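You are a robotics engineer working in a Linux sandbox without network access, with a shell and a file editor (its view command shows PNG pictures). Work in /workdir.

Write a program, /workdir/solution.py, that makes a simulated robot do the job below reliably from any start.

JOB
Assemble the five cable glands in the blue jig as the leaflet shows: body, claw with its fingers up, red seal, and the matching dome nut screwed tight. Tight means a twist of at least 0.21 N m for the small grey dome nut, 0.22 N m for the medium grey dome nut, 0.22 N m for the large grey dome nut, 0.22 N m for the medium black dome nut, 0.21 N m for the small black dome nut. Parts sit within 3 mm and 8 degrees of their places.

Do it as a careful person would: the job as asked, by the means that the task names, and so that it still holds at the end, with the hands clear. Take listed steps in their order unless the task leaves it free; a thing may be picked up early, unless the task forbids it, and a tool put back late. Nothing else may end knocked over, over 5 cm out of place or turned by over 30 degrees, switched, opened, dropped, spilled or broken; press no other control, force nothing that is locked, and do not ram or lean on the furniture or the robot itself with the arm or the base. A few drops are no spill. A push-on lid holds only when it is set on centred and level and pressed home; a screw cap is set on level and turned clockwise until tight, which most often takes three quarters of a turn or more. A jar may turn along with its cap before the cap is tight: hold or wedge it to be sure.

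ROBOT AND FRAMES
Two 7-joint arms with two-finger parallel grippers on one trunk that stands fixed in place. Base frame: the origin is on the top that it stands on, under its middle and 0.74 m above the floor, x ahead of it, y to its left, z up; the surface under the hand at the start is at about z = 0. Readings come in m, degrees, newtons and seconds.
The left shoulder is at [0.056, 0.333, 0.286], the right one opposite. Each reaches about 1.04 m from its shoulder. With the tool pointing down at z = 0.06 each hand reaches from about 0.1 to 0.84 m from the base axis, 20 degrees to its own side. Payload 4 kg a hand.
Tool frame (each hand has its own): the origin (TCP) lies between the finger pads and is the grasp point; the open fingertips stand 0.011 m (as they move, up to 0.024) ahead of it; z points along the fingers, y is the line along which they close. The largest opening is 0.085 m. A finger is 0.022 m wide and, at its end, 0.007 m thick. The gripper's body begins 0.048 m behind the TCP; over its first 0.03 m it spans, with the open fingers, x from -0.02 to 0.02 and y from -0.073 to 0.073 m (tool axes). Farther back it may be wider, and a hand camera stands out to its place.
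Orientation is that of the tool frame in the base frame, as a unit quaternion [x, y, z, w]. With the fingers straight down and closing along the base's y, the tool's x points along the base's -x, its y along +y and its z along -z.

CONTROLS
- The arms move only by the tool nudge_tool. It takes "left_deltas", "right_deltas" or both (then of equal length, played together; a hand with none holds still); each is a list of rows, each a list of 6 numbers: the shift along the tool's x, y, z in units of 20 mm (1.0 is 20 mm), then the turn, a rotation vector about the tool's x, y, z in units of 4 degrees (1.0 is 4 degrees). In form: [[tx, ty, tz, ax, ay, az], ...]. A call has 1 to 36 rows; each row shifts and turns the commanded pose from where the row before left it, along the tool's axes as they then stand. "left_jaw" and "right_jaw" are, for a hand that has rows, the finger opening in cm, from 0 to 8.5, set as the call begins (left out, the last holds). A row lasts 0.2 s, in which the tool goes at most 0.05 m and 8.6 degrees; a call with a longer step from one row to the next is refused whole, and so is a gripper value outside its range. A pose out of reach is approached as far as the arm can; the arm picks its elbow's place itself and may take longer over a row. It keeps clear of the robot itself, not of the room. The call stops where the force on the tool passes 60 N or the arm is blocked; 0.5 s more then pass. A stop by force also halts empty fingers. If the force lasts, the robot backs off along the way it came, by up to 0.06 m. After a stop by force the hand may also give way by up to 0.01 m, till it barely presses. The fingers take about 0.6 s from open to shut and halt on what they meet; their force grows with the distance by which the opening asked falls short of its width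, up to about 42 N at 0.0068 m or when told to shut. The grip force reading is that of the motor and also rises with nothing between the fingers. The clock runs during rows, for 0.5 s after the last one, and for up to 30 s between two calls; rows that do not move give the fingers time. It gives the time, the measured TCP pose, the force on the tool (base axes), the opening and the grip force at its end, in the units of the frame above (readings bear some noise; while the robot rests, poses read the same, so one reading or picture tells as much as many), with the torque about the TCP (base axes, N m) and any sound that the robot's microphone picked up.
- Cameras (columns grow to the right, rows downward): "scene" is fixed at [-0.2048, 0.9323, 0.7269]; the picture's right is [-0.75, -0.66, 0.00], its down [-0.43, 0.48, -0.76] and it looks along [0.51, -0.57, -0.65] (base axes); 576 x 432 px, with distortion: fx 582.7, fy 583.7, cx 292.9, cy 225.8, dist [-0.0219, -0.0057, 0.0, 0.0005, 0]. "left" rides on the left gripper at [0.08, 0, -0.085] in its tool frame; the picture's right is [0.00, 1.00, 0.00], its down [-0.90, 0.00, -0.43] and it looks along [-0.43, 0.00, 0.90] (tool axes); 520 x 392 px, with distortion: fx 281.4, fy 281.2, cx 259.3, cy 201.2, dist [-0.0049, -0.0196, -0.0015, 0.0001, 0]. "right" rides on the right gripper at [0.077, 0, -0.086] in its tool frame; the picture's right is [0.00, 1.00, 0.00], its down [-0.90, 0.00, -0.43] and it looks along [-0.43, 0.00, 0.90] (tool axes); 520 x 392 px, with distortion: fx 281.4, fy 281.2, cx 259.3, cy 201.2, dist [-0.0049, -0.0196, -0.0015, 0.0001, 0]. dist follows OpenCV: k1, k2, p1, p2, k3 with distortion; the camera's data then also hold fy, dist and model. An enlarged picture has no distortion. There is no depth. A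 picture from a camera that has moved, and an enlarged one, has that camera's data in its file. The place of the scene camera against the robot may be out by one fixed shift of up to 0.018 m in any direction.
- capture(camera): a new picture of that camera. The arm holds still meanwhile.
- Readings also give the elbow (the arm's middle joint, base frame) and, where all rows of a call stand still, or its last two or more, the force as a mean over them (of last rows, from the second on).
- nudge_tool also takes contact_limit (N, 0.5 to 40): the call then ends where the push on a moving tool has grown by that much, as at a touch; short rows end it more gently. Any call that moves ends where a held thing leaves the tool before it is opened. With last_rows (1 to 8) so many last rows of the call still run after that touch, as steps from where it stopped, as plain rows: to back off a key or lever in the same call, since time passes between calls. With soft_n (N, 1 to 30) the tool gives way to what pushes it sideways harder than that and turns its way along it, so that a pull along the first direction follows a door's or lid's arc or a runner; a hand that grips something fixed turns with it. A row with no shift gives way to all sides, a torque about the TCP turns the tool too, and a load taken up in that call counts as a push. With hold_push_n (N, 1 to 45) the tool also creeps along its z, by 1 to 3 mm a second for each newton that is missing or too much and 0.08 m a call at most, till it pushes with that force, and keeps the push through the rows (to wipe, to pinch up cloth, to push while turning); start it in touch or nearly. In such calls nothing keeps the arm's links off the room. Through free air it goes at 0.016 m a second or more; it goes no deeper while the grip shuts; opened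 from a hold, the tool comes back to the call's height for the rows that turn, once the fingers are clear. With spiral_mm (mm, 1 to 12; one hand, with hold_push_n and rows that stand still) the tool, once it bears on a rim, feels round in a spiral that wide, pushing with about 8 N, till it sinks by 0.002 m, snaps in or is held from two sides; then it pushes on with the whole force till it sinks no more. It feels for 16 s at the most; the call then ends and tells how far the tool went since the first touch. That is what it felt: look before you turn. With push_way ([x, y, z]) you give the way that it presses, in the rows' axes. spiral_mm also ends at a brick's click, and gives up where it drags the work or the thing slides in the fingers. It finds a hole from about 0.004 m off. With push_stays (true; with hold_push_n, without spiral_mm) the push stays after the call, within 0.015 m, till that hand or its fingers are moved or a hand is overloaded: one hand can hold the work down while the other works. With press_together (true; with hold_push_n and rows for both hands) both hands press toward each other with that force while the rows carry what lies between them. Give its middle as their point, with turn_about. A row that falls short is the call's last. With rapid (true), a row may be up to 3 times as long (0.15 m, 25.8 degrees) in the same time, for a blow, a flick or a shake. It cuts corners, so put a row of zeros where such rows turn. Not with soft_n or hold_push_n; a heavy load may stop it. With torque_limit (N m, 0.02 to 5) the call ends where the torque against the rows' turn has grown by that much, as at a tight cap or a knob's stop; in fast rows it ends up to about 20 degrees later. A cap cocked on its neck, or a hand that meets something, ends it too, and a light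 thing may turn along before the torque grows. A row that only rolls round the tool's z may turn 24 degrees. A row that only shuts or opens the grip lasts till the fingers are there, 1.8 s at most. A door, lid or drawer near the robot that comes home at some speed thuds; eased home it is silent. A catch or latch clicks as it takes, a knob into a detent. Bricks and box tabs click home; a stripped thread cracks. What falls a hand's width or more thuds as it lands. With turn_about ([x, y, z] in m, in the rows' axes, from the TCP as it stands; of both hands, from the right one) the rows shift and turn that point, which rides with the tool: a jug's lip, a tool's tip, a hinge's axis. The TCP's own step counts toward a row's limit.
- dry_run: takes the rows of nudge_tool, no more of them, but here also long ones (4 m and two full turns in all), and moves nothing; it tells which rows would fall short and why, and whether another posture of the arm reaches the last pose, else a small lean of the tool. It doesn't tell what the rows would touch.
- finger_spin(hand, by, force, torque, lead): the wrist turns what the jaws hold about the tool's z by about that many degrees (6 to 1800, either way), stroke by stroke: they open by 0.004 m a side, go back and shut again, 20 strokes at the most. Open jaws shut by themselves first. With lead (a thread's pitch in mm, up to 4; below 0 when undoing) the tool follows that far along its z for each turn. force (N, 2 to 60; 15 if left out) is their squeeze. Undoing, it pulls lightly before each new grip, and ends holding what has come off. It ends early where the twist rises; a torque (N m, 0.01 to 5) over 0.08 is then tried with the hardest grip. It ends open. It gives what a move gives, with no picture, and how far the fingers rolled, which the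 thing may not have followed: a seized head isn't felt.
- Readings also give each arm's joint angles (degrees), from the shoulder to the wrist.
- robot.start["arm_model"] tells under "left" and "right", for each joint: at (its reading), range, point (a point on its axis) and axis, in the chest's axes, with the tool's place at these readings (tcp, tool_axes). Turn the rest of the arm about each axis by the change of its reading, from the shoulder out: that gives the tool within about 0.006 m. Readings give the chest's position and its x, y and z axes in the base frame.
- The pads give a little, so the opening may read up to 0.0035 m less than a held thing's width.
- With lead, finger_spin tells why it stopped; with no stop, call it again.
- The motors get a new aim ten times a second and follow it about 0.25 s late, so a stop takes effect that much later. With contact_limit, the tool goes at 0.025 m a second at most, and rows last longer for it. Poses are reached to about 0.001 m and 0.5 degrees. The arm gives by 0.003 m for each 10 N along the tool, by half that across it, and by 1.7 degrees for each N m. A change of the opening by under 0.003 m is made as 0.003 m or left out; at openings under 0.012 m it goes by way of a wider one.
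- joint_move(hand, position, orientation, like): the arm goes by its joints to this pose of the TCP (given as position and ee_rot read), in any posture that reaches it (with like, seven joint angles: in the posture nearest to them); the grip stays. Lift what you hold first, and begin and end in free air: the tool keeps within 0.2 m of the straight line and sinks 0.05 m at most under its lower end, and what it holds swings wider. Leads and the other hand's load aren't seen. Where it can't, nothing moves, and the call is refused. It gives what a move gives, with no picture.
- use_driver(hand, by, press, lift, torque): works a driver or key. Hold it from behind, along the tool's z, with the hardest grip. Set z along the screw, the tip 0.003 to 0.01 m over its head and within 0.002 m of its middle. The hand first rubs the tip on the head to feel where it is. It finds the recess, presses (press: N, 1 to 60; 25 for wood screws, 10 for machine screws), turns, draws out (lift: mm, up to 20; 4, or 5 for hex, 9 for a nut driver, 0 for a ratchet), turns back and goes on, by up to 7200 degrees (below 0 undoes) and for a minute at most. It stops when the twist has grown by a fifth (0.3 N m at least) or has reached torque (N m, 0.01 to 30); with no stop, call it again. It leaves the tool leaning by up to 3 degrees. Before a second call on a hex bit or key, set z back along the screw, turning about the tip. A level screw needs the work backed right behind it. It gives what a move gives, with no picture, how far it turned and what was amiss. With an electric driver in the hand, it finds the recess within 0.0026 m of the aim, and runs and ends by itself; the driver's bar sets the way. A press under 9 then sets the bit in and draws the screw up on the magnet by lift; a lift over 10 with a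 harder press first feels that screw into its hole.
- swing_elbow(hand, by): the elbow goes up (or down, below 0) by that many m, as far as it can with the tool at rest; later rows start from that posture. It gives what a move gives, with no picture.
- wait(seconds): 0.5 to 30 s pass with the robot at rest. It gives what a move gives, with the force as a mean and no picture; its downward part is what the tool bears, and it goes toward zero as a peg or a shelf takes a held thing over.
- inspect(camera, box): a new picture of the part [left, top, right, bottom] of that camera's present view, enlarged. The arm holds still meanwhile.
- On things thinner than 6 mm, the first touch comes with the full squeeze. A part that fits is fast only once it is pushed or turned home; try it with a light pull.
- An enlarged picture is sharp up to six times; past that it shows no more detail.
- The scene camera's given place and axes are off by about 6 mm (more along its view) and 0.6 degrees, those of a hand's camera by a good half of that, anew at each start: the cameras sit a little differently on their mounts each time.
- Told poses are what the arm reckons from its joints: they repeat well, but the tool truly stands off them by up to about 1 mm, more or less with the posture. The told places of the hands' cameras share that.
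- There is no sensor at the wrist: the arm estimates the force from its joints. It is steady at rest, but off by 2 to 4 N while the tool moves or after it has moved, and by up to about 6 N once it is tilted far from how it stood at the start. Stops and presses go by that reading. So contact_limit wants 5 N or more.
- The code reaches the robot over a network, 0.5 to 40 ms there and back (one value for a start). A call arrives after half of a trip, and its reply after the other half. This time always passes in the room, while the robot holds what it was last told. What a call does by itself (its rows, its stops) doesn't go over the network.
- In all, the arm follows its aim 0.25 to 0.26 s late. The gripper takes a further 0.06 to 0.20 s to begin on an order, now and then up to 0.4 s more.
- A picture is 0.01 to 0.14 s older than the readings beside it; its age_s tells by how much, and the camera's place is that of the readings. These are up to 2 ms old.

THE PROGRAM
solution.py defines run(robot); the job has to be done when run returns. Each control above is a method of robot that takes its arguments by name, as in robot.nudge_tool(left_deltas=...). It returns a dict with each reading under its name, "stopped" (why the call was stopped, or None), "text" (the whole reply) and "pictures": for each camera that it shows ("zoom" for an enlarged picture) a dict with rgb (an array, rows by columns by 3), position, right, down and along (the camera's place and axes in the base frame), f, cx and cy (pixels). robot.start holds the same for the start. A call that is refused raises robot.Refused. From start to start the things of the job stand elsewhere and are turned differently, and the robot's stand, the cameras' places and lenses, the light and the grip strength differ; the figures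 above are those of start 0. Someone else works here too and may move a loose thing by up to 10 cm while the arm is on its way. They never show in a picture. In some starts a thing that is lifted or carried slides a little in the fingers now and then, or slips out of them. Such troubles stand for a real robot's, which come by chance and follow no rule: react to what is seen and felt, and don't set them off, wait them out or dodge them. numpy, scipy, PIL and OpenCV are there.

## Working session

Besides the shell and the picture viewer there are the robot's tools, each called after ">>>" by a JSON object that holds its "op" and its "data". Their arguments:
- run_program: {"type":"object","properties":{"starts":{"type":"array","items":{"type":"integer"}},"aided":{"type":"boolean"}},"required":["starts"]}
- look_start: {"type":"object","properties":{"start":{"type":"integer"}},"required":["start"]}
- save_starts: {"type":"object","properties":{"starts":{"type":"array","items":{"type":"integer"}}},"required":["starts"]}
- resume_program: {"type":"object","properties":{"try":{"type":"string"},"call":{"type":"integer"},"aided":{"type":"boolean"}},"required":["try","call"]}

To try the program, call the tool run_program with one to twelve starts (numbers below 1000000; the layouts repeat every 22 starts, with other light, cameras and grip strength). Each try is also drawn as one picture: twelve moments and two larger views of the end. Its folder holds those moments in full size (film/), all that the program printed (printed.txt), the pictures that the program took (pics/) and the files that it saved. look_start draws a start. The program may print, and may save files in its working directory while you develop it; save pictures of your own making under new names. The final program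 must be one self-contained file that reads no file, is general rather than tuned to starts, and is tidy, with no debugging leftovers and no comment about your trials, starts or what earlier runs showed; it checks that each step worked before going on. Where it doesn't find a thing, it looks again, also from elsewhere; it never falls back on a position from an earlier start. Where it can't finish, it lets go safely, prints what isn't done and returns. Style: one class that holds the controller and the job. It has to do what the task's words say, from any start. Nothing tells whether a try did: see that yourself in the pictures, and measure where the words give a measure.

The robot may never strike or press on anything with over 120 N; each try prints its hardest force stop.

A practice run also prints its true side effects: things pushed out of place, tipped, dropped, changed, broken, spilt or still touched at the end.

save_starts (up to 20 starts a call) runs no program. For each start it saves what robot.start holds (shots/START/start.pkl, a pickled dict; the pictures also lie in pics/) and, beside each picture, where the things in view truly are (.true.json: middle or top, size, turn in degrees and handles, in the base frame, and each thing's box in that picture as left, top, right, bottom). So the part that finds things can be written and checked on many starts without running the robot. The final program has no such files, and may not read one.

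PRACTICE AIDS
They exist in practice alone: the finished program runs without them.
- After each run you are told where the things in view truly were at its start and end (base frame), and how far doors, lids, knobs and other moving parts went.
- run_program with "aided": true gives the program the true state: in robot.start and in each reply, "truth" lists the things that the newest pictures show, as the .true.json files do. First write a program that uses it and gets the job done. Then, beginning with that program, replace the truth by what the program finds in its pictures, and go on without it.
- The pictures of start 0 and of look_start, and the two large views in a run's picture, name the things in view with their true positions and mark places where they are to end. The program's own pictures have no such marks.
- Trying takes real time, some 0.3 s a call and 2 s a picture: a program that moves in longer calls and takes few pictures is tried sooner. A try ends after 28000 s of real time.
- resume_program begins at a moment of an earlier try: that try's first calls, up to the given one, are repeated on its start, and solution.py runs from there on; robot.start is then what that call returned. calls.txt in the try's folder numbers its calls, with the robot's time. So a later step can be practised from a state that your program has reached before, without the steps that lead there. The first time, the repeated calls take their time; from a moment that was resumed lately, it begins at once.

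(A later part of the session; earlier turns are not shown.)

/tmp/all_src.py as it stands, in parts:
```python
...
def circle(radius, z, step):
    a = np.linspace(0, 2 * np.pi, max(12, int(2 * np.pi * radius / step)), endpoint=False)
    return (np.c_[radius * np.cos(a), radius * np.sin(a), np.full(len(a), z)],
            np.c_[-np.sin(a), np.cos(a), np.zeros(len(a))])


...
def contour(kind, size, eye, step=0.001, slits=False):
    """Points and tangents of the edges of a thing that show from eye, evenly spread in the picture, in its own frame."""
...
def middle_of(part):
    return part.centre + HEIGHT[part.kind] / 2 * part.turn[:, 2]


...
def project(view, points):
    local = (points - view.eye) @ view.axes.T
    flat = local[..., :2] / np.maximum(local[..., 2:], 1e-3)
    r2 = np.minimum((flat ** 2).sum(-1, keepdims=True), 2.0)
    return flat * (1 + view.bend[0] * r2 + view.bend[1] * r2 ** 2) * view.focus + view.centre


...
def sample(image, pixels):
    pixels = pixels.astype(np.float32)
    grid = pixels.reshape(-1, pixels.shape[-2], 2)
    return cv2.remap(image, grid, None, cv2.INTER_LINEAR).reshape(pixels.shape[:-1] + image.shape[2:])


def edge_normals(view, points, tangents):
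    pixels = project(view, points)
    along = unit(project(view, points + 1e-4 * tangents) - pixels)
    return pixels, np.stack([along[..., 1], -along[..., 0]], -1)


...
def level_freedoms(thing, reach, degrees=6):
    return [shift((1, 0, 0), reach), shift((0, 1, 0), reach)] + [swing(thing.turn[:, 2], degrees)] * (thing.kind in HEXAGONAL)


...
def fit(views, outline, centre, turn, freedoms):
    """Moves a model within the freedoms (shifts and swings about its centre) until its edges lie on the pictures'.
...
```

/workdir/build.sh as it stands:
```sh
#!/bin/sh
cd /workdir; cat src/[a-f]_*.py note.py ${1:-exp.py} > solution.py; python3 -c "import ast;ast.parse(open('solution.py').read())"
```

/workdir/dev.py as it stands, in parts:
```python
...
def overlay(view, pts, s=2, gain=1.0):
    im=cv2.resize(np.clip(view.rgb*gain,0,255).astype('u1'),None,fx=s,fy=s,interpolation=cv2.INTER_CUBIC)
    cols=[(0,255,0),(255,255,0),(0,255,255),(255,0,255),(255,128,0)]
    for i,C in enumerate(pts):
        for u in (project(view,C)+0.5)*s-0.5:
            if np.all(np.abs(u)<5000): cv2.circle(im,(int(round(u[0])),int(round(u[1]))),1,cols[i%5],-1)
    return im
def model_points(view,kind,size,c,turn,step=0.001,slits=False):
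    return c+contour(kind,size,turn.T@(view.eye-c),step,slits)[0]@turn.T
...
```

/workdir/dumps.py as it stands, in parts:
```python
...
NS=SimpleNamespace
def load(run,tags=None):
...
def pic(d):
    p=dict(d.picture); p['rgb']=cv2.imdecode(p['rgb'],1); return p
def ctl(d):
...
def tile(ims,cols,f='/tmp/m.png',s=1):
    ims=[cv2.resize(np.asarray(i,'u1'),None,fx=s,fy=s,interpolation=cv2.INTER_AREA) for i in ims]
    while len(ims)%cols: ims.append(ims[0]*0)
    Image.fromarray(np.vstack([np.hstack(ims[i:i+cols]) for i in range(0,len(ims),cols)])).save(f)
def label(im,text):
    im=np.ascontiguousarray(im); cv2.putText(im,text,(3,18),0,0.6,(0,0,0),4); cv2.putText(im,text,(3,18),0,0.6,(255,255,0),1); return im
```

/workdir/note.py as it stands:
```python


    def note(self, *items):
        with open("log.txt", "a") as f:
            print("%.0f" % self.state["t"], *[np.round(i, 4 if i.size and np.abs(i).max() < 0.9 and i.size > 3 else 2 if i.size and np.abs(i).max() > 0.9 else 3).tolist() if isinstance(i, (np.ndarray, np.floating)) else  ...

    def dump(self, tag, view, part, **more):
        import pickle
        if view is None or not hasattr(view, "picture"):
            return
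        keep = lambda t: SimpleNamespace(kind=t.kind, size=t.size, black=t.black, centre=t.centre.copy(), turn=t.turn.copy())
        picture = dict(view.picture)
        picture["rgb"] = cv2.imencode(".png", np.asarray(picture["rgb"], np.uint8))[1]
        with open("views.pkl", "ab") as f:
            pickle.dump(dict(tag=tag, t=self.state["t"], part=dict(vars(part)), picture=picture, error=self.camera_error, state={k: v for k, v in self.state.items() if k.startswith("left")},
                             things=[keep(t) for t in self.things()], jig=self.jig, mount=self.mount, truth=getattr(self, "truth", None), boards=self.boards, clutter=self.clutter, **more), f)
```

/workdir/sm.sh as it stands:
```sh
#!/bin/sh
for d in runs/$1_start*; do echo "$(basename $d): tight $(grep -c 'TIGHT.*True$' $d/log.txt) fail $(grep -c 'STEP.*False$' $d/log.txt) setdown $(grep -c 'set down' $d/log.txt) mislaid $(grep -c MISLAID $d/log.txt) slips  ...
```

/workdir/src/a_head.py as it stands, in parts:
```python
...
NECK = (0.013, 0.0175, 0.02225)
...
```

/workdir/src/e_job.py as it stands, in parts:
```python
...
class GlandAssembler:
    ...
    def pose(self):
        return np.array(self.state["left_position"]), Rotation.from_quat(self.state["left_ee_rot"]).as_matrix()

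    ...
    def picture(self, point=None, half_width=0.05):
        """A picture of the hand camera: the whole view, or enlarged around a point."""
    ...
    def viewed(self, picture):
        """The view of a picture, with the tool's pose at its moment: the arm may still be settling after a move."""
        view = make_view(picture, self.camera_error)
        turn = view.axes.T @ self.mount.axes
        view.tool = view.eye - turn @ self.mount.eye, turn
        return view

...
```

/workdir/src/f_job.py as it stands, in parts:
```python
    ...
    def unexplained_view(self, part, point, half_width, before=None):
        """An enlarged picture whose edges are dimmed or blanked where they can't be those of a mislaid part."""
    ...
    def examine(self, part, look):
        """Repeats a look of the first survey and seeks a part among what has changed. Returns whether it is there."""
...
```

```bash
cd /workdir; cat > e31.py <<'EOF'
from dumps import *
import time
for run,t in (('024_start38',497),('024_start38',452),('024_start38',204),('024_start23',None)):
    D=load(run,('examine','close'))
    i=0 if t is None else min(range(len(D)),key=lambda i:abs(D[i].t-t)); d=D[i]
    g=ctl(d); part=NS(**d.part); g.note=lambda *a:print(*a); g.face=lambda *a,**k:True; g.fly=lambda *a:None; g.aim=g.pose()
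    seq=iter(D[i:]); g.picture=lambda *a,**k:g.viewed(pic(next(seq)))
    for k in g.pockets: k.black=k.black
    t0=time.time()
    print(run,d.t,g.examine(part,NS(pose=g.aim,point=middle_of(part)*[1,1,0],view=None)),time.time()-t0)
v=g.viewed(pic(d)); print(g.unexplained_view(part,part.centre,0.1,v).unexplained.mean())
EOF
python3 e31.py 2>&1 | cut -c1-220
```

```text
examine claw 1 [0.46176905 0.02531933 0.        ] [([0.452, 0.016, 0.015], 100, 0.71), ([0.464, 0.038, 0.012], 81, 0.63), ([0.461, 0.033, 0.01], 61, 0.6)]
  close [([0.499, 0.002, 0.004], 74, 0.1), ([0.504, 0.01, 0.001], 15, 0.07), ([0.499, -0.001, 0.012], 98, 0.06)]
024_start38 496.9 False 5.1640543937683105
examine claw 1 [0.35980772 0.26802646 0.        ] [([0.347, 0.161, 0.022], 161, 0.86), ([0.344, 0.156, 0.006], 19, 0.85), ([0.344, 0.157, 0.006], 30, 0.77)]
  close [([0.347, 0.16, 0.017], 180, 0.83), ([0.348, 0.162, 0.018], 154, 0.74), ([0.345, 0.161, 0.001], 8, 0.69)]
  close [([0.347, 0.16, 0.018], 180, 0.81), ([0.348, 0.162, 0.018], 155, 0.63), ([0.345, 0.161, 0.0], 7, 0.58)]
  pinned [0.34749615 0.16024478 0.01815514] tilt 180 0.81 low 0.1
024_start38 452.5 True 10.537906646728516
examine body 0 [0.29168721 0.4491922  0.        ] [([0.291, 0.45, 0.029], 171, 0.66), ([0.29, 0.447, -0.002], 5, 0.63), ([0.289, 0.458, -0.001], 21, 0.54)]
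  close [([0.292, 0.45, 0.032], 174, 0.63), ([0.291, 0.449, 0.003], 2, 0.61), ([0.291, 0.459, -0.003], 22, 0.56)]
  close [([0.292, 0.45, 0.014], 1, 0.59), ([0.292, 0.45, 0.032], 174, 0.53), ([0.303, 0.447, 0.01], 22, 0.43)]
  pinned [0.2917962  0.44993483 0.01419171] tilt 1 0.59 low 14.0
024_start38 204.2 True 10.455814599990845
examine body 0 [0.40193533 0.44454668 0.        ] [([0.399, 0.445, -0.002], 3, 0.81), ([0.402, 0.446, 0.027], 169, 0.79), ([0.402, 0.442, 0.027], 162, 0.66)]
  close [([0.4, 0.445, 0.0], 1, 0.75), ([0.401, 0.445, 0.024], 173, 0.69), ([0.409, 0.449, 0.055], 171, 0.41)]
  close [([0.4, 0.445, 0.0], 1, 0.69), ([0.402, 0.445, 0.026], 173, 0.56), ([0.405, 0.443, 0.003], 25, 0.36)]
  pinned [4.00402101e-01 4.44846859e-01 1.00314082e-04] tilt 1 0.69 low -0.1
024_start23 306.4 True 7.941605091094971
0.05782967
```

```bash
cd /workdir; ./build.sh x2.py; timeout 100 python3 - <<'EOF'
import ast; ast.parse(open('/workdir/solution.py').read()); print('ok')
EOF
```

```text
ok
```

>>> {"op": "run_program", "data": {"starts": [22,26,27,28], "aided": true}}

```text
start 22: the program ran to its end; ended at 2404 s after 1386 calls; force stops 0; side effects: cg body1 on the floor; picture: runs/026_start22/film.png
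truly, at the start (base frame, m): small grey gland body middle [0.185, 0.403, 0.015], turned 48.0 degrees; small claw middle [0.1, 0.531, 0.009], turned -14.0 degrees; small seal middle [0.131, 0.148, 0.008], turned -72.0 degrees; medium grey gland body middle [0.169, 0.605, 0.015], turned -150.0 degrees; medium claw middle [0.456, 0.448, 0.009], turned 67.0 degrees; medium seal middle [0.114, 0.261, 0.008], turned 128.0 degrees; large grey gland body middle [0.386, 0.438, 0.015], turned -180.0 degrees; large claw middle [0.376, 0.592, 0.009], turned 58.0 degrees; large seal middle [0.175, 0.47, 0.008], turned -10.0 degrees; medium claw middle [0.391, 0.68, 0.009], turned -180.0 degrees; medium seal middle [0.29, 0.676, 0.008], turned 175.0 degrees; small black gland body middle [0.356, 0.16, 0.015], turned 173.0 degrees; small claw middle [0.473, 0.585, 0.009], turned 82.0 degrees; small seal middle [0.399, 0.256, 0.008], turned 162.0 degrees; small grey dome nut middle [0.423, 0.501, 0.012], turned -88.0 degrees; medium grey dome nut middle [0.458, 0.252, 0.012], turned -168.0 degrees
truly, at the end (base frame, m): small grey gland body middle [0.032, 0.716, -0.725], turned -50.0 degrees; small seal middle [0.293, 0.243, 0.04], turned -28.0 degrees; medium grey gland body middle [0.292, 0.472, 0.021], turned 150.0 degrees; medium claw middle [0.292, 0.319, 0.035], turned 0.0 degrees; medium seal middle [0.292, 0.474, 0.04], turned -162.0 degrees; large grey gland body middle [0.292, 0.395, 0.021], turned 150.0 degrees; large claw middle [0.292, 0.396, 0.035], turned -8.0 degrees; large seal middle [0.292, 0.397, 0.04], turned 121.0 degrees; medium black gland body middle [0.292, 0.318, 0.021], turned 90.0 degrees; medium claw middle [0.292, 0.473, 0.035], turned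 174.0 degrees; medium seal middle [0.292, 0.32, 0.04], turned -87.0 degrees; small black gland body middle [0.292, 0.241, 0.021], turned -150.0 degrees; small seal middle [0.401, 0.636, 0.008], turned -5.0 degrees; medium grey dome nut middle [0.292, 0.472, 0.046], turned -118.0 degrees; large grey dome nut middle [0.292, 0.395, 0.046], turned -75.0 degrees; medium black dome nut middle [0.292, 0.318, 0.046], turned -150.0 degrees

start 26: the program ran to its end; ended at 3087 s after 1414 calls; force stops 0; side effects: none; picture: runs/026_start26/film.png
truly, at the start (base frame, m): small grey gland body middle [0.337, 0.148, 0.015], turned 3.0 degrees; small claw middle [0.179, 0.649, 0.009], turned -40.0 degrees; small seal middle [0.192, 0.223, 0.008], turned -51.0 degrees; medium grey gland body middle [0.414, 0.598, 0.015], turned 90.0 degrees; medium claw middle [0.33, 0.639, 0.009], turned -120.0 degrees; medium seal middle [0.15, 0.383, 0.008], turned 143.0 degrees; large grey gland body middle [0.387, 0.366, 0.015], turned -63.0 degrees; large claw middle [0.403, 0.677, 0.009], turned -1.0 degrees; large seal middle [0.441, 0.181, 0.008], turned -5.0 degrees; medium black gland body middle [0.365, 0.517, 0.015], turned -12.0 degrees; medium claw middle [0.172, 0.458, 0.009], turned -4.0 degrees; medium seal middle [0.122, 0.605, 0.008], turned -88.0 degrees; small black gland body middle [0.366, 0.251, 0.015], turned 174.0 degrees; small claw middle [0.174, 0.526, 0.009], turned -31.0 degrees; small seal middle [0.413, 0.117, 0.008], turned -81.0 degrees; small grey dome nut middle [0.205, 0.301, 0.012], turned -102.0 degrees
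truly, at the end (base frame, m): small grey gland body middle [0.293, 0.549, 0.021], turned -90.0 degrees; small claw middle [0.293, 0.549, 0.035], turned 138.0 degrees; small seal middle [0.293, 0.549, 0.04], turned 25.0 degrees; medium grey gland body middle [0.292, 0.472, 0.021], turned 90.0 degrees; medium claw middle [0.293, 0.318, 0.035], turned 46.0 degrees; medium seal middle [0.294, 0.318, 0.04], turned 96.0 degrees; large grey gland body middle [0.524, 0.151, 0.015], turned -172.0 degrees; large claw middle [0.403, 0.676, 0.009], turned -3.0 degrees; large seal middle [0.441, 0.181, 0.008], turned -5.0 degrees; medium black gland body middle [0.293, 0.318, 0.021], turned -30.0 degrees; medium claw middle [0.293, 0.472, 0.035], turned -18.0 degrees; medium seal middle [0.293, 0.473, 0.04], turned -133.0 degrees; small black gland body middle [0.292, 0.241, 0.021], turned 90.0 degrees; small claw middle [0.118, 0.339, 0.01], turned 75.0 degrees; small seal middle [0.192, 0.636, 0.008], turned -59.0 degrees; small grey dome nut middle [0.293, 0.549, 0.046], turned -45.0 degrees

start 27: the program ran to its end; ended at 4500 s after 2395 calls; force stops 0; side effects: none; picture: runs/026_start27/film.png
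truly, at the start (base frame, m): small grey gland body middle [0.201, 0.55, 0.015], turned 137.0 degrees; small claw middle [0.127, 0.529, 0.009], turned 69.0 degrees; small seal middle [0.14, 0.391, 0.008], turned -35.0 degrees; medium grey gland body middle [0.345, 0.753, 0.015], turned 25.0 degrees; medium claw middle [0.394, 0.337, 0.009], turned -119.0 degrees; medium seal middle [0.092, 0.681, 0.008], turned -85.0 degrees; large grey gland body middle [0.364, 0.511, 0.015], turned 77.0 degrees; large claw middle [0.115, 0.618, 0.009], turned 96.0 degrees; large seal middle [0.348, 0.267, 0.008], turned 135.0 degrees; medium black gland body middle [0.379, 0.631, 0.015], turned -90.0 degrees; medium claw middle [0.152, 0.7, 0.009], turned 58.0 degrees; small black gland body middle [0.209, 0.268, 0.015], turned -86.0 degrees; small claw middle [0.143, 0.183, 0.009], turned -101.0 degrees; small seal middle [0.195, 0.355, 0.008], turned 120.0 degrees; small grey dome nut middle [0.449, 0.679, 0.012], turned -87.0 degrees; medium grey dome nut middle [0.425, 0.27, 0.012], turned -56.0 degrees
truly, at the end (base frame, m): small grey gland body middle [0.292, 0.649, 0.021], turned -30.0 degrees; small claw middle [0.401, 0.194, 0.009], turned 176.0 degrees; small seal middle [0.291, 0.648, 0.04], turned 67.0 degrees; medium grey gland body middle [0.292, 0.572, 0.021], turned 150.0 degrees; medium claw middle [0.292, 0.572, 0.035], turned 0.0 degrees; medium seal middle [0.401, 0.616, 0.008], turned 176.0 degrees; large grey gland body middle [0.292, 0.495, 0.021], turned 90.0 degrees; large claw middle [0.291, 0.494, 0.035], turned 57.0 degrees; large seal middle [0.291, 0.493, 0.04], turned -114.0 degrees; medium black gland body middle [0.434, 0.543, 0.015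], turned 61.0 degrees; medium claw middle [-0.014, 0.515, 0.014], turned -151.0 degrees; small black gland body middle [0.292, 0.341, 0.021], turned -150.0 degrees; small claw middle [0.292, 0.648, 0.035], turned -51.0 degrees; small seal middle [0.195, 0.355, 0.008], turned 120.0 degrees; small grey dome nut middle [0.292, 0.649, 0.046], turned 151.0 degrees; medium grey dome nut middle [0.292, 0.572, 0.046], turned -165.0 degrees

start 28: the program ran to its end; ended at 2715 s after 1322 calls; force stops 0; side effects: none; picture: runs/026_start28/film.png
truly, at the start (base frame, m): small grey gland body middle [0.397, 0.556, 0.015], turned -28.0 degrees; small claw middle [0.082, 0.555, 0.009], turned 76.0 degrees; small seal middle [0.209, 0.253, 0.008], turned -178.0 degrees; medium grey gland body middle [0.311, 0.687, 0.015], turned 109.0 degrees; medium claw middle [0.107, 0.198, 0.009], turned -115.0 degrees; medium seal middle [0.152, 0.392, 0.008], turned -59.0 degrees; large grey gland body middle [0.402, 0.243, 0.015], turned -158.0 degrees; large claw middle [0.117, 0.498, 0.009], turned 132.0 degrees; large seal middle [0.024, 0.198, 0.008], turned -38.0 degrees; medium black gland body middle [0.113, 0.691, 0.015], turned 110.0 degrees; medium claw middle [0.182, 0.623, 0.009], turned -22.0 degrees; medium seal middle [0.207, 0.697, 0.008], turned 123.0 degrees; small black gland body middle [0.245, 0.202, 0.015], turned -107.0 degrees; small seal middle [0.471, 0.336, 0.008], turned 167.0 degrees; small grey dome nut middle [0.209, 0.503, 0.012], turned -46.0 degrees; medium grey dome nut middle [0.414, 0.338, 0.012], turned 72.0 degrees
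truly, at the end (base frame, m): small grey gland body middle [0.292, 0.599, 0.021], turned -150.0 degrees; small seal middle [0.221, 0.377, 0.008], turned 81.0 degrees; medium grey gland body middle [0.292, 0.522, 0.021], turned 90.0 degrees; medium claw middle [0.107, 0.198, 0.009], turned -115.0 degrees; medium seal middle [0.293, 0.52, 0.04], turned -48.0 degrees; large grey gland body middle [0.462, 0.58, 0.015], turned -86.0 degrees; large claw middle [0.117, 0.498, 0.009], turned 132.0 degrees; large seal middle [0.024, 0.198, 0.008], turned -38.0 degrees; medium claw middle [0.292, 0.521, 0.035], turned -39.0 degrees; medium seal middle [0.207, 0.697, 0.008], turned 122.0 degrees; small black gland body middle [0.397, 0.235, 0.016], turned -20.0 degrees; small claw middle [0.161, 0.595, 0.009], turned -135.0 degrees; small seal middle [0.293, 0.599, 0.04], turned -101.0 degrees; small grey dome nut middle [0.292, 0.599, 0.046], turned 15.0 degrees; medium grey dome nut middle [0.292, 0.522, 0.046], turned 135.0 degrees; large grey dome nut middle [0.436, 0.469, 0.012], turned -111.0 degrees
```

```bash
cd /workdir; ./sm.sh 026; cat > ev.py <<'EOF'
import sys,re
for run in sys.argv[1:]:
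    print('=====',run); out=''
    for l in open(f'/workdir/runs/{run}/log.txt'):
        w=l.split(); t=w[0]
        if w[1]=='DROP': out+=f'\n{t} {w[2]}{w[3]}{"b"*(w[4]=="True")}:'
        elif w[1]=='examine': out+=' E'
        elif w[1]=='pinned': out+=' P(%s,%s,%s)'%(w[-4],w[-3],w[-1])
        elif w[1]=='rescue': out+=' R' if w[2]!='None' else ' R-none'
        elif w[1]=='set': out+=' S'+w[w.index('tilt')+1]
        elif w[1]=='RECOVERED': out+=f' OK@{t}'
        elif w[1]=='GAVE': out+=f' GAVEUP@{t}'
        elif w[1]=='MISLAID' : out+=' m'+(w[2][0]+w[3])+('!' if 'left the tool' in l else '')
        elif w[1]=='survey': out+=' survey'
    print(out)
EOF
python3 ev.py 026_start22 026_start26 026_start27 026_start28 | cut -c1-420
```

```text
026_start22: tight 4 fail 15 setdown 7 mislaid 64 slips 0 rescue 59 t 2403
026_start26: tight 3 fail 15 setdown 23 mislaid 38 slips 3 rescue 56 t 3086
026_start27: tight 2 fail 34 setdown 69 mislaid 69 slips 2 rescue 56 t 4499
026_start28: tight 2 fail 11 setdown 43 mislaid 50 slips 0 rescue 41 t 2713
===== 026_start22
 survey
104 body1: mb1 E P(1,0.76,-0.1) OK@124 S0
232 body0: mb0 E P(30,0.45,-12.7) E E E E E E E E GAVEUP@338
377 claw2: mc2 E P(178,0.65,8.7) R-none P(1,0.60,7.5) R-none P(177,0.62,8.7) R-none P(179,0.59,8.5) R-none P(179,0.59,8.9) R-none P(180,0.58,8.2) R-none P(177,0.61,8.4) R-none P(1,0.62,8.5) R-none survey
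652 seal2: ms2 E P(19,0.81,0.3) R S0 ms2 P(0,0.87,1.0) OK@711
746 seal1: ms1 E P(177,0.89,0.8) R ms1 P(177,0.89,0.2) R ms1 P(177,0.90,0.1) R ms1 P(177,0.89,-0.5) R ms1 P(177,0.90,-0.2) R ms1 P(177,0.90,0.1) R ms1 P(177,0.90,0.0) R ms1 P(177,0.90,-0.4) R ms1 S0 survey ms1 P(176,0.89,-0.4) R ms1 P(177,0.90,0.0) R ms1 P(177,0.90,-0.3) R ms1 P(177,0.88,0.1) R ms1 P(177,0.90,0.1) R ms1 P(177,0.89,-0.2) R ms1 P(176,0.89,0.6) R ms1 P(177,0.89,0.9) R ms1 survey ms1 P(176,0.88,0.4) R ms
2110 seal1: ms1 P(31,0.57,36.2) R S0 ms1 P(0,0.88,0.3) OK@2151
2185 seal0: ms0 E P(75,0.70,-0.3) R S0 ms0 P(0,0.90,0.9) OK@2236
2346 nut0b: mn0 E E P(2,0.73,-1.0) OK@2380
===== 026_start26
 survey
88 body2: mb2 E P(180,0.70,1.3) R S-90 mb2 P(9,0.42,-8.4) E P(180,0.69,1.1) R S-90 mb2 P(180,0.62,1.2) R S-90 mb2 E P(180,0.68,1.5) R S-90 mb2 P(11,0.51,2.3) R S0 mb2 P(176,0.52,1.6) R S-90 mb2 E P(180,0.69,1.1) R S-90 mb2 P(15,0.43,-8.3) E P(180,0.68,1.3) R S-90 S-90 mb2 survey survey mb2 E P(29,0.42,-21.3) E E E E E E E E GAVEUP@804
824 body1: mb1 P(0,0.65,6.3) OK@832
873 body0: mb0 E P(180,0.66,1.5) R S-90 mb0 P(104,0.64,0.7) R S0 mb0 P(1,0.76,0.1) OK@970
1006 body0b: mb0 E E P(19,0.51,-9.6) E E P(106,0.59,0.5) R mb0! E P(106,0.59,0.5) R-none mn1 P(0,0.80,0.3) OK@1120 P(105,0.59,0.6) R mb0! E P(105,0.61,0.5) R S-15 mb0 P(2,0.71,0.3) OK@1208
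1246 claw1: mc1 E P(82,0.61,-0.2) R-none mn1 P(1,0.72,-0.7) OK@1294 P(89,0.74,-0.0) R-none S0 P(90,0.78,0.5) R S0 mc1 P(0,0.79,0.8) OK@1378
1427 claw1: mc1 E P(40,0.59,25.8) R S8 mc1 P(179,0.58,0.5) R S-90 mc1 P(96,0.68,-0.1) R S0 mc1 P(0,0.76,1.1) OK@1589
1630 claw0: mc0 P(178,0.52,12.0) R-none P(171,0.58,8.9) R-none P(171,0.60,8.3) R-none P(171,0.61,8.4) R-none P(171,0.58,7.8) R-none P(171,0.53,8.5) R-none P(171,0.56,8.1) R-none P(171,0.58,8.7) R-none mc0! E P(180,0.75,1.0) R S-90 mc0 P(90,0.76,0.5) R S0 mc0 P(1,0.78,0.8) OK@1831 survey survey mc0 E E E E E E P(89,0.65,-0.1) R-none S0 P(88,0.63,0.3) R-none S0 P(88,0.60,0.8) R-none P(88,0.66,0.6) R-none P(88,0.64,0.6)
2754 seal0: ms0 E P(74,0.78,0.8) R S0 ms0 P(1,0.88,0.3) OK@2811
2859 nut1: mn1 E P(0,0.81,1.0) OK@2890
2931 nut1b: mn1 E E P(37,0.60,-0.4) R S0 mn1 P(1,0.79,-0.2) OK@3039
===== 026_start27
 survey mb2 P(1,0.76,0.2) OK@85
143 body1b: mb1 E E E E P(180,0.54,0.9) R S-90 mb1 P(15,0.44,-0.7) E E P(180,0.55,0.7) R S-90 mb1 E P(180,0.55,1.2) R S-90 mb1 E E P(180,0.54,0.5) R S-90 mb1 E P(177,0.51,-0.2) R S-90 mb1 E E P(3,0.49,4.2) E E E E E E E GAVEUP@615
636 body0: mb0 E E E E E P(0,0.85,0.0) OK@722 S0 mb0! E P(1,0.85,-0.3) OK@778 S0 mb0 E P(7,0.42,2.3) E E P(167,0.46,0.1) E P(104,0.56,-0.6) R S-15 mb0 E P(13,0.43,-3.5) P(105,0.62,0.3) R S0 S0 mb0 E P(105,0.66,-0.0) R S15 mb0 P(1,0.72,0.0) OK@1130 S0 S0
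1248 claw2: mc2 E P(0,0.81,-0.0) OK@1268
1343 claw0: mc0 E P(0,0.80,0.6) OK@1370
1409 claw0: mc0 E P(92,0.70,-0.4) R S90 mc0 P(90,0.72,-0.0) R S90 mc0 P(82,0.64,-0.6) R S90 mc0 P(89,0.74,-0.4) R S15 mc0 P(0,0.78,0.4) OK@1558 S0 S0 S0 S0 S0 S0 S0 S0 S0 mc0! P(3,0.47,26.0) E P(89,0.77,0.2) R S0 mc0 P(0,0.73,-0.2) OK@1995
2013 seal2: ms2 E P(136,0.74,5.7) R ms2 P(139,0.72,6.2) R S102 ms2 P(9,0.71,-1.0) R S0 ms2 P(0,0.90,0.1) OK@2110
2146 seal1: ms1 E P(33,0.57,35.6) R S0 ms1 P(0,0.90,0.6) OK@2202 S0 S0 ms1 P(71,0.65,-0.0) R S0 ms1 P(73,0.77,-0.8) R S0 ms1 P(3,0.81,0.6) OK@2341 mc1 P(13,0.49,20.5) E P(179,0.67,8.8) R-none P(179,0.59,8.4) R-none P(177,0.51,8.7) R-none P(179,0.57,8.3) R-none P(173,0.59,7.7) R-none P(179,0.55,8.5) R-none P(179,0.57,8.6) R-none P(179,0.53,8.2) R-none S0 S0 mc1 P(159,0.44,17.8) E P(159,0.47,18.8) E P(0,0.78,0.1) OK@26
2798 seal0: ms0 E P(73,0.63,0.7) R S90 ms0 P(73,0.71,0.3) R S0 ms0 P(2,0.91,0.7) OK@2889
2926 nut2: mn2 E P(169,0.90,0.3) R S-90 mn2 P(180,0.90,0.3) R S-90 mn2 P(179,0.89,0.4) R S102 mn2 P(180,0.90,0.2) R S-90 mn2 P(179,0.91,0.1) R S-90 S-90 mn2 P(180,0.91,0.1) R S-90 mn2 P(179,0.91,-0.1) R S-90 mn2 E P(180,0.91,0.2) R S-90 mn2 survey survey mn2 E E E P(179,0.73,-0.4) R S-90 mn2 P(179,0.89,-0.2) R S-90 mn2 P(180,0.92,0.1) R S-90 mn2 P(180,0.92,-0.1) R S-90 mn2 P(179,0.92,-0.1) R S-90 mn2 P(180,0.90,0.1) 
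4280 nut1: mn1 E P(92,0.67,1.2) R S0 mn1 P(0,0.87,0.0) OK@4351
4392 nut0: mn0 E P(90,0.68,1.0) R S0 S0 mn0 P(0,0.79,0.1) OK@4477
===== 026_start28
 survey
82 body2: mb2 P(178,0.54,7.9) R S-90 S-90 mb2 P(180,0.65,1.8) R S-90 S-90 mb2 E P(180,0.67,1.5) R S-90 S-90 mb2 E P(180,0.67,1.5) R S-90 S-90 mb2 E P(180,0.68,1.5) R S-90 mb2 E P(180,0.65,1.5) R S-90 mb2 E P(180,0.67,1.2) R S-90 mb2 E P(180,0.65,1.4) R S-90 mb2 survey survey mb2 E E E E E E E E E GAVEUP@748
785 body1b: mb1 E E E P(180,0.50,1.6) E P(180,0.53,1.6) R S-90 mb1 P(180,0.46,1.3) E P(180,0.51,1.8) R S-90 mb1 E P(179,0.50,1.8) R S-90 S-90 S-90 S-90 S-90 mb1 E P(105,0.60,0.9) R S90 mb1 P(106,0.65,1.1) R S90 mb1 P(105,0.64,1.3) R S90 mb1 P(106,0.69,0.3) R S90 mb1 P(105,0.65,1.4) R S90 mb1 survey survey mb1 E E E E E E E P(105,0.60,0.9) R S90 mb1 P(105,0.60,0.6) R S90 mb1 P(106,0.56,0.0) R S90 mb1 P(106,0.54,0.0) R
1794 body0: mb0 E P(102,0.67,0.7) R S0 mb0 P(1,0.77,0.4) OK@1857
1898 body0b: mb0 E P(105,0.63,1.0) R S90 mb0 P(105,0.67,0.8) R S90 mb0 P(105,0.67,0.7) R S90 mb0 P(104,0.66,1.2) R S90 mb0 P(105,0.65,0.8) R S90 mb0 P(105,0.67,0.9) R S90 mb0 P(105,0.65,0.3) R S90 mb0 P(104,0.65,0.6) R S90 mb0 survey survey mb0 E E P(31,0.44,-11.3) E E E E E E E GAVEUP@2355 S0 S0
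2491 seal0: ms0 E P(176,0.81,0.6) R ms0 P(176,0.80,0.9) R ms0 P(177,0.80,1.0) R ms0 P(178,0.78,1.2) R ms0 P(177,0.82,1.0) R ms0 P(177,0.81,0.7) R ms0 P(176,0.81,1.0) R ms0 P(177,0.84,0.9) R ms0
```

```bash
cd /workdir; awk '$1>=746 && $1<=815' runs/026_start22/log.txt | grep -v "close\|examine" | cut -c1-200; echo; awk '$1>=2491 && $1<=2540' runs/026_start28/log.txt | grep -v "close\|examine" | cut -c1-200; echo; awk '$1>=1558 && $1<=1680' runs/026_start27/log.txt | grep -v "close\|examine" | cut -c1-170
```

```text
746 DROP seal 1 False [0.29, 0.631]
746   MISLAID seal 1 [0.29, 0.632, 0.072] None
746 STEP seal 1 False False
761   pinned [0.181, 0.572, 0.017] tilt 177 0.89 low 0.8
761   rescue ('2.05', 0.029, 0.043, 151, [-0.002, -0.0, 0.013])
770   lower left -0.2 [-0.039, -0.106] [-0.4, -1.7, -0.4] None
771   grip -5.4 1.0 0.43 [1.32, 0.91]
774   MISLAID seal 1 [0.181, 0.572, 0.018] None
781   pinned [0.181, 0.571, 0.017] tilt 177 0.89 low 0.2
781   rescue ('3.06', np.float64(0.026), 0.043, 150, [-0.003, -0.0, 0.017])
790   lower left -0.2 [-0.307, 0.009] [0.0, -4.0, -0.5] None
790   grip -4.0 4.2 0.60 [-0.544, 0.764]
792   MISLAID seal 1 [0.18, 0.571, 0.017] None
800   pinned [0.18, 0.571, 0.017] tilt 177 0.90 low 0.1
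800   rescue ('3.07', np.float64(0.028), 0.043, 150, [-0.003, -0.0, 0.017])
808   lower left -0.4 [-0.313, -0.431] [0.1, -2.7, -1.4] None
809   grip -5.6 0.0 0.52 [-0.087, 0.724]
811   MISLAID seal 1 [0.179, 0.571, 0.017] None

2491 DROP seal 0 False [0.245, 0.408]
2491   MISLAID seal 0 [0.245, 0.406, 0.073] None
2491 STEP seal 0 False False
2506   pinned [0.226, 0.379, 0.017] tilt 176 0.81 low 0.6
2506   rescue ('1.97', 0.02, 0.034, 150, [-0.003, -0.0, 0.014])
2516   lower left -0.2 [0.31, -1.11] [1.3, -1.7, 1.4] None
2518   grip -5.6 1.1 0.44 [0.582, -0.833]
2520   MISLAID seal 0 [0.227, 0.377, 0.017] None
2526   pinned [0.225, 0.378, 0.018] tilt 176 0.80 low 0.9
2526   rescue ('1.95', 0.02, 0.034, 149, [-0.003, -0.0, 0.014])
2534   lower left -0.1 [-0.1, -1.0] [1.9, -1.1, 0.6] None
2536   grip -6.1 0.0 0.48 [1.87, -0.71]
2538   MISLAID seal 0 [0.225, 0.376, 0.018] None

1558   pinned [0.16, 0.614, 0.0] tilt 0 0.78 low 0.4
1558 RECOVERED claw 0 [0.16, 0.614, 0.0]
1563 look claw 0 [0.16, 0.614] claw0:0.71 slant 10
1563   refine claw 0.75 [-0.207, -0.239]
1563   plan ('0.37', 0.014, np.True_, -12)
1566   hover 0.65 [-0.516, 0.11]
1569   lower left -0.2 [0.349, -0.412] [1.7, -0.6, -0.6] None
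1571   grip -0.4 20.5 0.45 [-0.687, -0.743]
1572   carry 0 1 12 gap 0.019
1576   track 0.54 0.3
1576   aside 15
1576   refine body 0.72 [-0.263, 0.125]
1579   lower left 6.1 [0.299, -0.184] [1.2, -1.5, 2.2] stopped in row 3 (left hand): the force on the tool changed by as much as was asked; the commanded pose now lies on
1579   track 0.59 0.5
1579   carry 0 1 3 gap 0.020
1580   track 0.54 0.1
1580   aside 16
1580   refine body 0.72 [0.159, 0.031]
1584   lower left 6.0 [0.084, -0.339] [1.3, -0.8, -0.1] stopped in row 3 (left hand): the force on the tool changed by as much as was asked; the commanded pose now lies o
1584   track 0.56 0.3
1584   carry 0 1 3 gap 0.020
1586   track 0.53 0.4
1586   aside 16
1586   refine body 0.73 [-0.288, -0.08]
1589   lower left 6.0 [0.172, 0.241] [0.0, -1.1, 1.2] stopped in row 3 (left hand): the force on the tool changed by as much as was asked; the commanded pose now lies on 
1589   track 0.57 0.3
1589   carry 0 1 3 gap 0.020
1591   track 0.53 0.4
1591   aside 16
1591   refine body 0.71 [0.068, -0.099]
1594   lower left 5.8 [-0.096, 0.24] [1.0, -1.6, 0.1] stopped in row 3 (left hand): the force on the tool changed by as much as was asked; the commanded pose now lies on 
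1594   track 0.55 0.5
1594   set down [0.404, 0.344, 0.034] tilt 0 lean -12 0.7
1594   carry 0 1 4 gap 0.020
1596   track 0.53 0.2
1600   lower left 0.5 [0.087, -0.142] [0.8, -1.2, 2.3] None
1600   track 0.54 0.1
1602 STEP claw 0 True False
1604   seated body 0 0.69 [0.018, 0.038] tilt 5.8 0.70
1606 look claw 0 [0.4, 0.344] seal2:0.89 claw0:0.68 slant 10
1606   refine claw 0.71 [-0.042, 0.315]
1606   plan ('0.37', 0.014, np.True_, -12)
1609   hover 0.58 [-0.305, -0.301]
1612   lower left 0.3 [0.513, -0.228] [0.2, -0.6, 0.0] None
1613   grip -0.8 20.8 0.56 [-1.08, -0.61]
1615   carry 0 1 7 gap 0.020
1617   track 0.79 0.0
1617   aside 15
1617   refine body 0.74 [-0.043, 0.24]
1620   lower left 5.4 [0.879, -0.1] [0.4, -0.9, -1.6] stopped in row 3 (left hand): the force on the tool changed by as much as was asked; the commanded pose now lies on 
1620   track 0.73 0.6
1620   carry 0 1 3 gap 0.020
1622   track 0.68 0.1
1622   aside 15
1622   refine body 0.74 [-0.068, -0.261]
1625   lower left 5.3 [0.461, 0.163] [0.5, -0.6, 0.4] stopped in row 3 (left hand): the force on the tool changed by as much as was asked; the commanded pose now lies on 
1625   track 0.76 0.7
1625   carry 0 1 2 gap 0.020
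1626   track 0.72 0.3
1626   aside 20
1626   refine body 0.67 [0.08, -0.295]
1630   lower left 5.6 [0.97, -0.14] [1.1, -1.0, 0.3] stopped in row 3 (left hand): the force on the tool changed by as much as was asked; the commanded pose now lies on t
1630   track 0.78 0.3
1630   carry 0 1 2 gap 0.020
1631   track 0.71 0.4
1631   aside 20
1631   refine body 0.67 [0.116, 0.442]
1634   lower left 5.5 [0.553, 0.016] [-0.2, -0.9, 0.3] stopped in row 3 (left hand): the force on the tool changed by as much as was asked; the commanded pose now lies on
1634   track 0.78 0.4
1634   set down [0.404, 0.344, 0.035] tilt 0 lean -10 0.7
1634   carry 0 1 4 gap 0.020
1636   track 0.74 0.6
1640   lower left 0.3 [-0.12, -0.068] [0.5, -0.8, 1.8] None
1640   track 0.77 0.1
1642 STEP claw 0 True False
1644   seated body 0 0.66 [-0.451, 0.133] tilt 5.7 0.71
1645 look claw 0 [0.399, 0.344] seal2:0.90 claw0:0.69 slant 10
1645   refine claw 0.71 [-0.012, -0.239]
1645   plan ('0.37', 0.014, np.True_, -12)
1649   hover 0.60 [-0.891, 0.338]
1652   lower left 0.3 [0.031, 0.339] [0.8, -1.0, 0.7] None
1653   grip -0.8 20.9 0.52 [-0.93, -0.36]
1655   carry 0 1 7 gap 0.020
1657   track 0.76 0.1
1657   aside 15
1657   refine body 0.74 [-0.05, -0.208]
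1660   lower left 5.5 [0.499, -0.028] [0.9, -1.9, 0.1] stopped in row 3 (left hand): the force on the tool changed by as much as was asked; the commanded pose now lies on
1660   track 0.80 1.1 [-0.62, 0.0, -0.364] [-0.0, -2.57, 0.0] w -0.8
1660   carry 0 1 2 gap 0.020
1662   track 0.73 0.2
1662   aside 20
1662   refine body 0.69 [0.152, -0.144]
1664   lower left 5.6 [0.448, -0.08] [-0.6, -1.0, 0.3] stopped in row 3 (left hand): the force on the tool changed by as much as was asked; the commanded pose now lies on
1664   track 0.76 0.8
1664   carry 0 1 2 gap 0.020
1666   track 0.72 0.3
1666   aside 24
1666   refine body 0.71 [-0.277, 0.099]
1669   lower left 6.4 [-0.822, -0.08] [-0.8, -0.5, 2.1] stopped in row 3 (left hand): the force on the tool changed by as much as was asked; the commanded pose now lies o
1669   track 0.79 0.3
1669   carry 0 1 2 gap 0.020
1670   track 0.73 0.4
1670   aside 24
1670   refine body 0.70 [0.332, 0.237]
1673   lower left 5.6 [-0.055, -0.117] [1.1, -0.2, -0.3] stopped in row 3 (left hand): the force on the tool changed by as much as was asked; the commanded pose now lies 
1673   track 0.76 2.2 [-1.35, 0.0, -0.75] [-0.0, -5.56, 0.0] w -0.8
1673   set down [0.401, 0.345, 0.033] tilt 0 lean -2 0.7
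1673   carry 0 1 4 gap 0.021
1676   track 0.69 0.2
1679   lower left 0.9 [-0.399, -0.018] [-0.2, -0.6, 3.3] None
1679   track 0.79 0.2
```

```bash
cd /workdir; grep "adjust" runs/026_start27/log.txt | tail -1; awk '$1>=636 && $1<=1260' runs/026_start27/log.txt | grep  "lower\|seated\|STEP\|refine pocket" | cut -c1-90 | tail -32; cat > e23.py <<'EOF'
from dumps import *
run=sys.argv[1]; ims=[]
D=load(run,('grip','track','refine','seated'))
for a in sys.argv[2:]:
    tag,t=a.split(':'); d=min((d for d in D if d.tag==tag),key=lambda d:abs(d.t-float(t)))
    g=ctl(d); v=g.picture(); p=NS(**d.part)
    if d.tag=='grip': c,r,_=d.fitted
    else: c,r=p.centre,p.turn
    pts=[model_points(v,p.kind,p.size,c,r,0.0015)]
    if d.tag=='track' and d.others:
        k=d.others[-1]; pts.append(model_points(v,k[0],k[1],k[2],k[3],0.0015))
    u=((project(v,(c+0.012*r[:,2])[None])[0])*2).astype(int); im=np.pad(overlay(v,pts,2,1.3),((300,300),(300,300),(0,0)))
    ims.append(label(im[u[1]+40:u[1]+560,u[0]+40:u[0]+560],'%s %.0f'%(d.tag,d.t)))
tile(ims,3,s=1)
EOF
python3 e23.py 026_start27 grip:1613 refine:1617 track:1620 track:1625 seated:1644 seated:1604
```

```text
29 adjust [0.82, -2.88, 5.74] [-0.453, -0.143, -0.423] [0.291, 0.495] 0.048
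973   lower left 18.1 [-0.424, 0.357] [0.6, -0.5, -0.4] stopped in row 11 (left hand): the
1032   lower left -0.3 [-0.146, -0.375] [-3.4, -0.5, -0.8] None
1050   lower left 19.9 [-0.469, 0.182] [-0.7, -0.5, -1.5] stopped in row 10 (left hand): t
1104   lower left -0.6 [0.307, 0.077] [-1.8, 0.3, -1.0] None
1118   lower left 0.4 [0.136, 0.661] [-0.3, 0.1, -1.3] None
1142   lower left 0.0 [-0.248, 0.218] [0.7, -0.9, 0.5] None
1148   refine pocket 0.78 [0.136, -0.242]
1152   lower left 2.5 [0.98, 1.11] [1.1, 0.5, 6.6] None
1154   refine pocket 0.85 [0.186, 0.218]
1158   lower left 2.7 [0.228, 0.656] [0.2, 0.0, 2.5] stopped in row 5 (left hand): the for
1159   refine pocket 0.78 [0.068, 0.167]
1163   lower left 2.6 [0.589, 0.793] [-1.0, -1.5, 1.0] stopped in row 5 (left hand): the f
1169   lower left 0.3 [0.99, -0.31] [0.5, -0.3, 1.9] None
1172 STEP body 0 True False
1180   lower left -0.1 [-0.663, 0.386] [0.6, -1.2, 1.4] None
1186   refine pocket 0.85 [-0.226, -0.041]
1189   lower left 3.0 [0.17, 0.284] [1.1, -0.7, 8.4] None
1191   refine pocket 0.85 [0.114, -0.076]
1195   lower left 2.3 [0.324, 0.305] [1.2, 0.9, 6.0] None
1196   refine pocket 0.85 [0.124, -0.12]
1200   lower left 3.1 [-0.6, 0.025] [0.3, -0.9, 2.1] stopped in row 5 (left hand): the for
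1202   refine pocket 0.85 [-0.159, 0.26]
1205   lower left 2.9 [-0.441, -0.136] [-0.2, 0.2, 1.5] stopped in row 5 (left hand): the 
1212   lower left 0.0 [0.792, -0.321] [-0.3, -1.7, 1.1] None
1214 STEP body 0 True False
1222   lower left 0.0 [-0.182, -0.098] [0.5, -0.5, -0.1] None
1228   refine pocket 0.81 [0.02, -0.197]
1231   lower left 0.0 [0.08, 0.99] [0.8, 0.2, -0.2] None
1233   seated body 0 0.71 [-0.137, -0.125] tilt 0.2 0.71
1233 STEP body 0 True True
1244   lower left -0.8 [-0.0, -0.136] [-1.0, -0.3, 1.1] None
1248 STEP claw 2 False False
```

View /tmp/m.png

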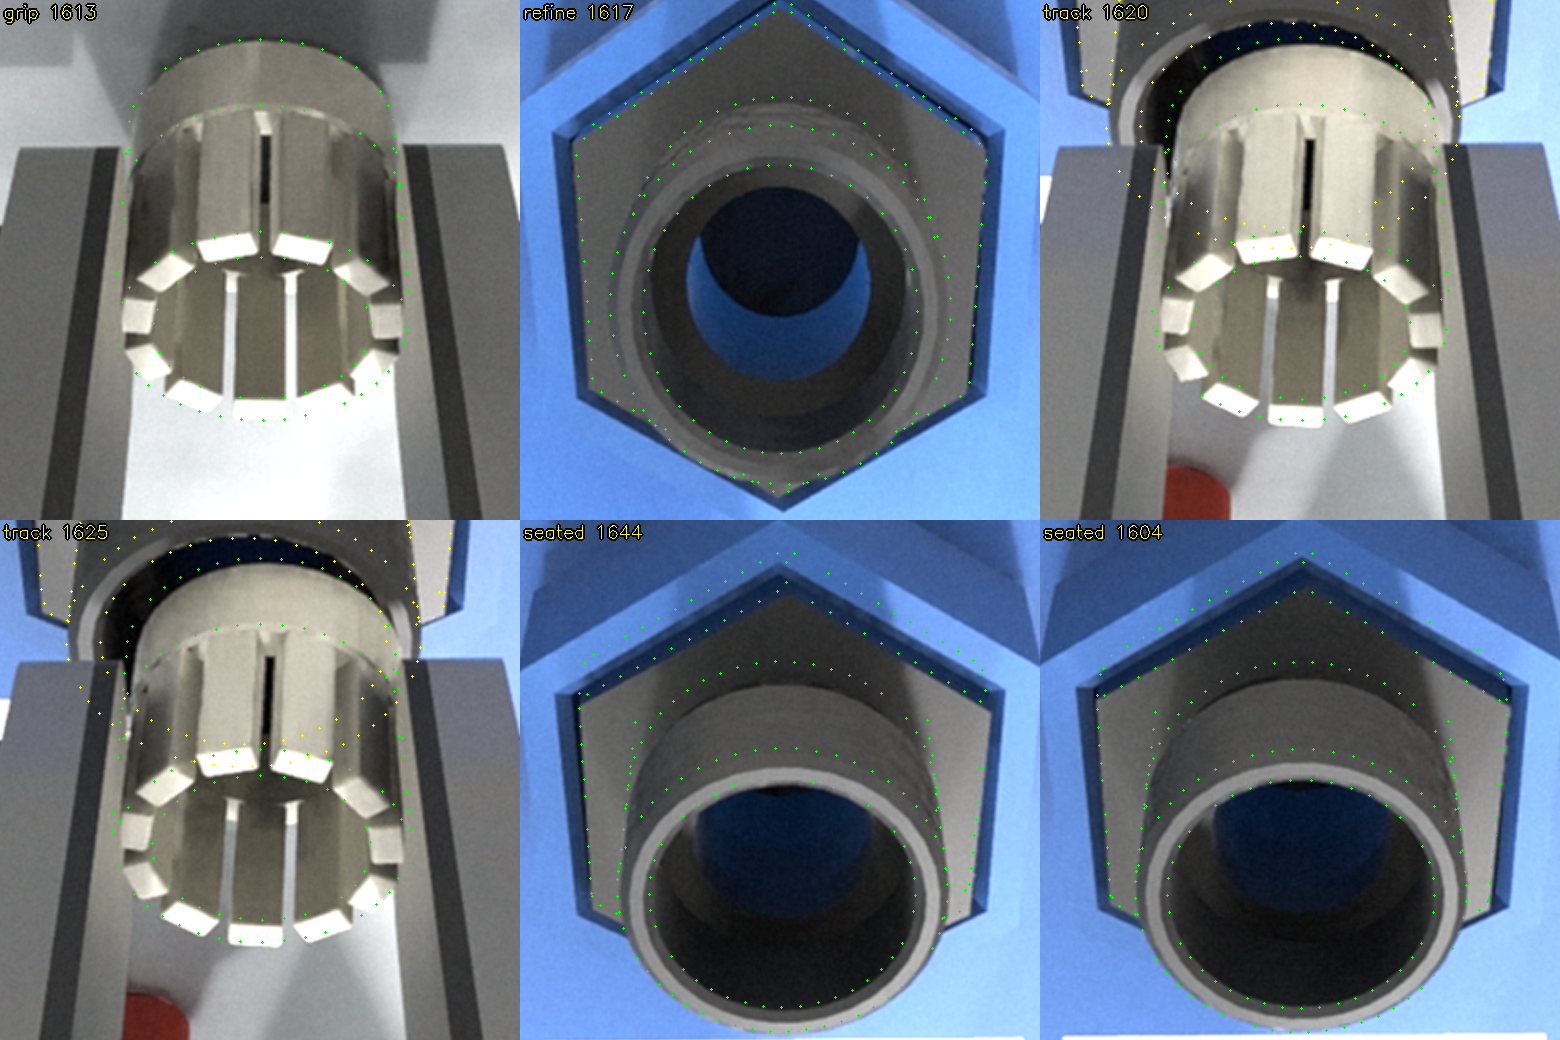

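```bash
cd /workdir; cat > e32.py <<'EOF'
import glob,collections,re
C=collections.defaultdict(list)
for f in sorted(glob.glob('/workdir/runs/02[246]_*/log.txt')):
    L=open(f).read().splitlines(); first=True; kind=None
    for i,l in enumerate(L):
        w=l.split()
        if w[1]=='look': kind=(w[2],w[3]); first=True
        if w[1]=='aside':
            lo=[x for x in L[i+1:i+3] if x.split()[1]=='lower']
            if lo: C[kind,first].append(float(lo[0].split()[3])); first=False
for k in sorted(C): a=C[k]; print(k,len(a),sum(x>1.8 for x in a),[x for x in a if x>1.8][:14])
EOF
python3 e32.py
cat > e33.py <<'EOF'
from dumps import *
import collections
acc=collections.defaultdict(list)
for run in ('026_start22','026_start26','026_start27','026_start28'):
    for d in load(run,('refine','seated')):
        p=NS(**d.part)
        if p.kind!='body': continue
        g=ctl(d); v=g.picture()
        def outl(eye):
            P,T=contour('body',p.size,eye); k=~((abs(np.hypot(P[:,0],P[:,1])-NECK[p.size])<1e-5)); return P[k],T[k]
        c,r,s=fit([v],outl,p.centre,p.turn,level_freedoms(p,0.002))
        if s<0.6: continue
        M=np.zeros((7,13))
        for i,z in enumerate(np.arange(0.0275,0.0306,0.0005)):
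            for j,dr in enumerate(np.arange(-0.002,0.00041,0.0002)):
                P,T=circle(NECK[p.size]+dr,z,0.001); px,n=edge_normals(v,c+P@r.T,T@r.T); t=sample(v.tensor,px)
                M[i,j]=np.median(np.sqrt(np.maximum(t[:,0]*n[:,0]**2+t[:,1]*n[:,1]**2+2*t[:,2]*n[:,0]*n[:,1],0)))
        acc[p.size].append(M/M.max())
np.set_printoptions(linewidth=200)
for k in sorted(acc): print(k,len(acc[k])); print((np.mean(acc[k],0)*100).round().astype(int))
EOF
python3 e33.py
```

```text
(('body', '0'), False) 12 12 [2.8, 3.2, 3.3, 3.3, 2.4, 3.0, 3.0, 2.7, 2.6, 2.3, 3.1, 2.9]
(('body', '0'), True) 38 7 [3.2, 3.2, 2.4, 3.0, 2.5, 2.5, 3.0]
(('body', '1'), False) 2 1 [2.2]
(('body', '1'), True) 30 2 [2.6, 2.6]
(('body', '2'), True) 14 0 []
(('claw', '0'), False) 24 24 [6.0, 6.0, 5.8, 5.3, 5.6, 5.5, 5.6, 6.4, 5.6, 5.7, 5.6, 5.8, 5.5, 5.9]
(('claw', '0'), True) 36 9 [6.1, 5.4, 5.5, 5.7, 5.5, 5.7, 5.6, 3.9, 6.0]
(('claw', '1'), True) 32 1 [11.0]
(('claw', '2'), True) 14 0 []
(('nut', '0'), True) 24 0 []
(('nut', '1'), True) 29 0 []
(('nut', '2'), True) 13 0 []
(('seal', '0'), True) 25 0 []
(('seal', '1'), True) 33 2 [2.8, 2.2]
(('seal', '2'), True) 14 0 []
0 72
[[61 60 46 40 37 36 30 27 26 29 35 37 36]
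 [72 64 46 36 35 36 30 25 25 31 37 43 37]
 [75 64 42 32 33 35 30 25 25 32 41 47 36]
 [69 50 37 31 34 36 30 25 25 34 48 51 36]
 [56 49 44 34 37 34 34 31 26 39 60 52 32]
 [64 74 52 23 25 33 48 41 28 46 63 46 25]
 [83 91 47 16 16 40 67 50 30 50 54 34 20]]
1 31
[[58 58 50 44 38 37 35 35 37 42 47 49 41]
 [64 63 53 44 35 35 33 37 37 43 50 51 42]
 [68 65 56 42 33 34 34 38 37 45 51 52 41]
 [66 60 49 37 36 35 37 37 37 47 55 55 40]
 [62 56 47 39 39 40 43 39 38 50 66 55 37]
 [61 65 47 30 32 39 50 45 41 54 71 54 29]
 [80 78 46 22 23 45 66 55 43 57 63 41 24]]
2 10
[[61 59 66 67 64 56 46 44 43 46 47 53 62]
 [66 69 73 72 62 51 45 42 43 47 48 56 65]
 [72 78 78 71 60 48 45 43 44 45 49 61 67]
 [81 81 74 63 49 49 48 44 43 44 52 67 71]
 [80 76 64 55 50 51 51 45 42 42 59 77 76]
 [77 71 70 56 45 45 46 49 45 45 64 81 75]
 [77 85 84 58 33 33 43 58 57 53 68 77 65]]
```

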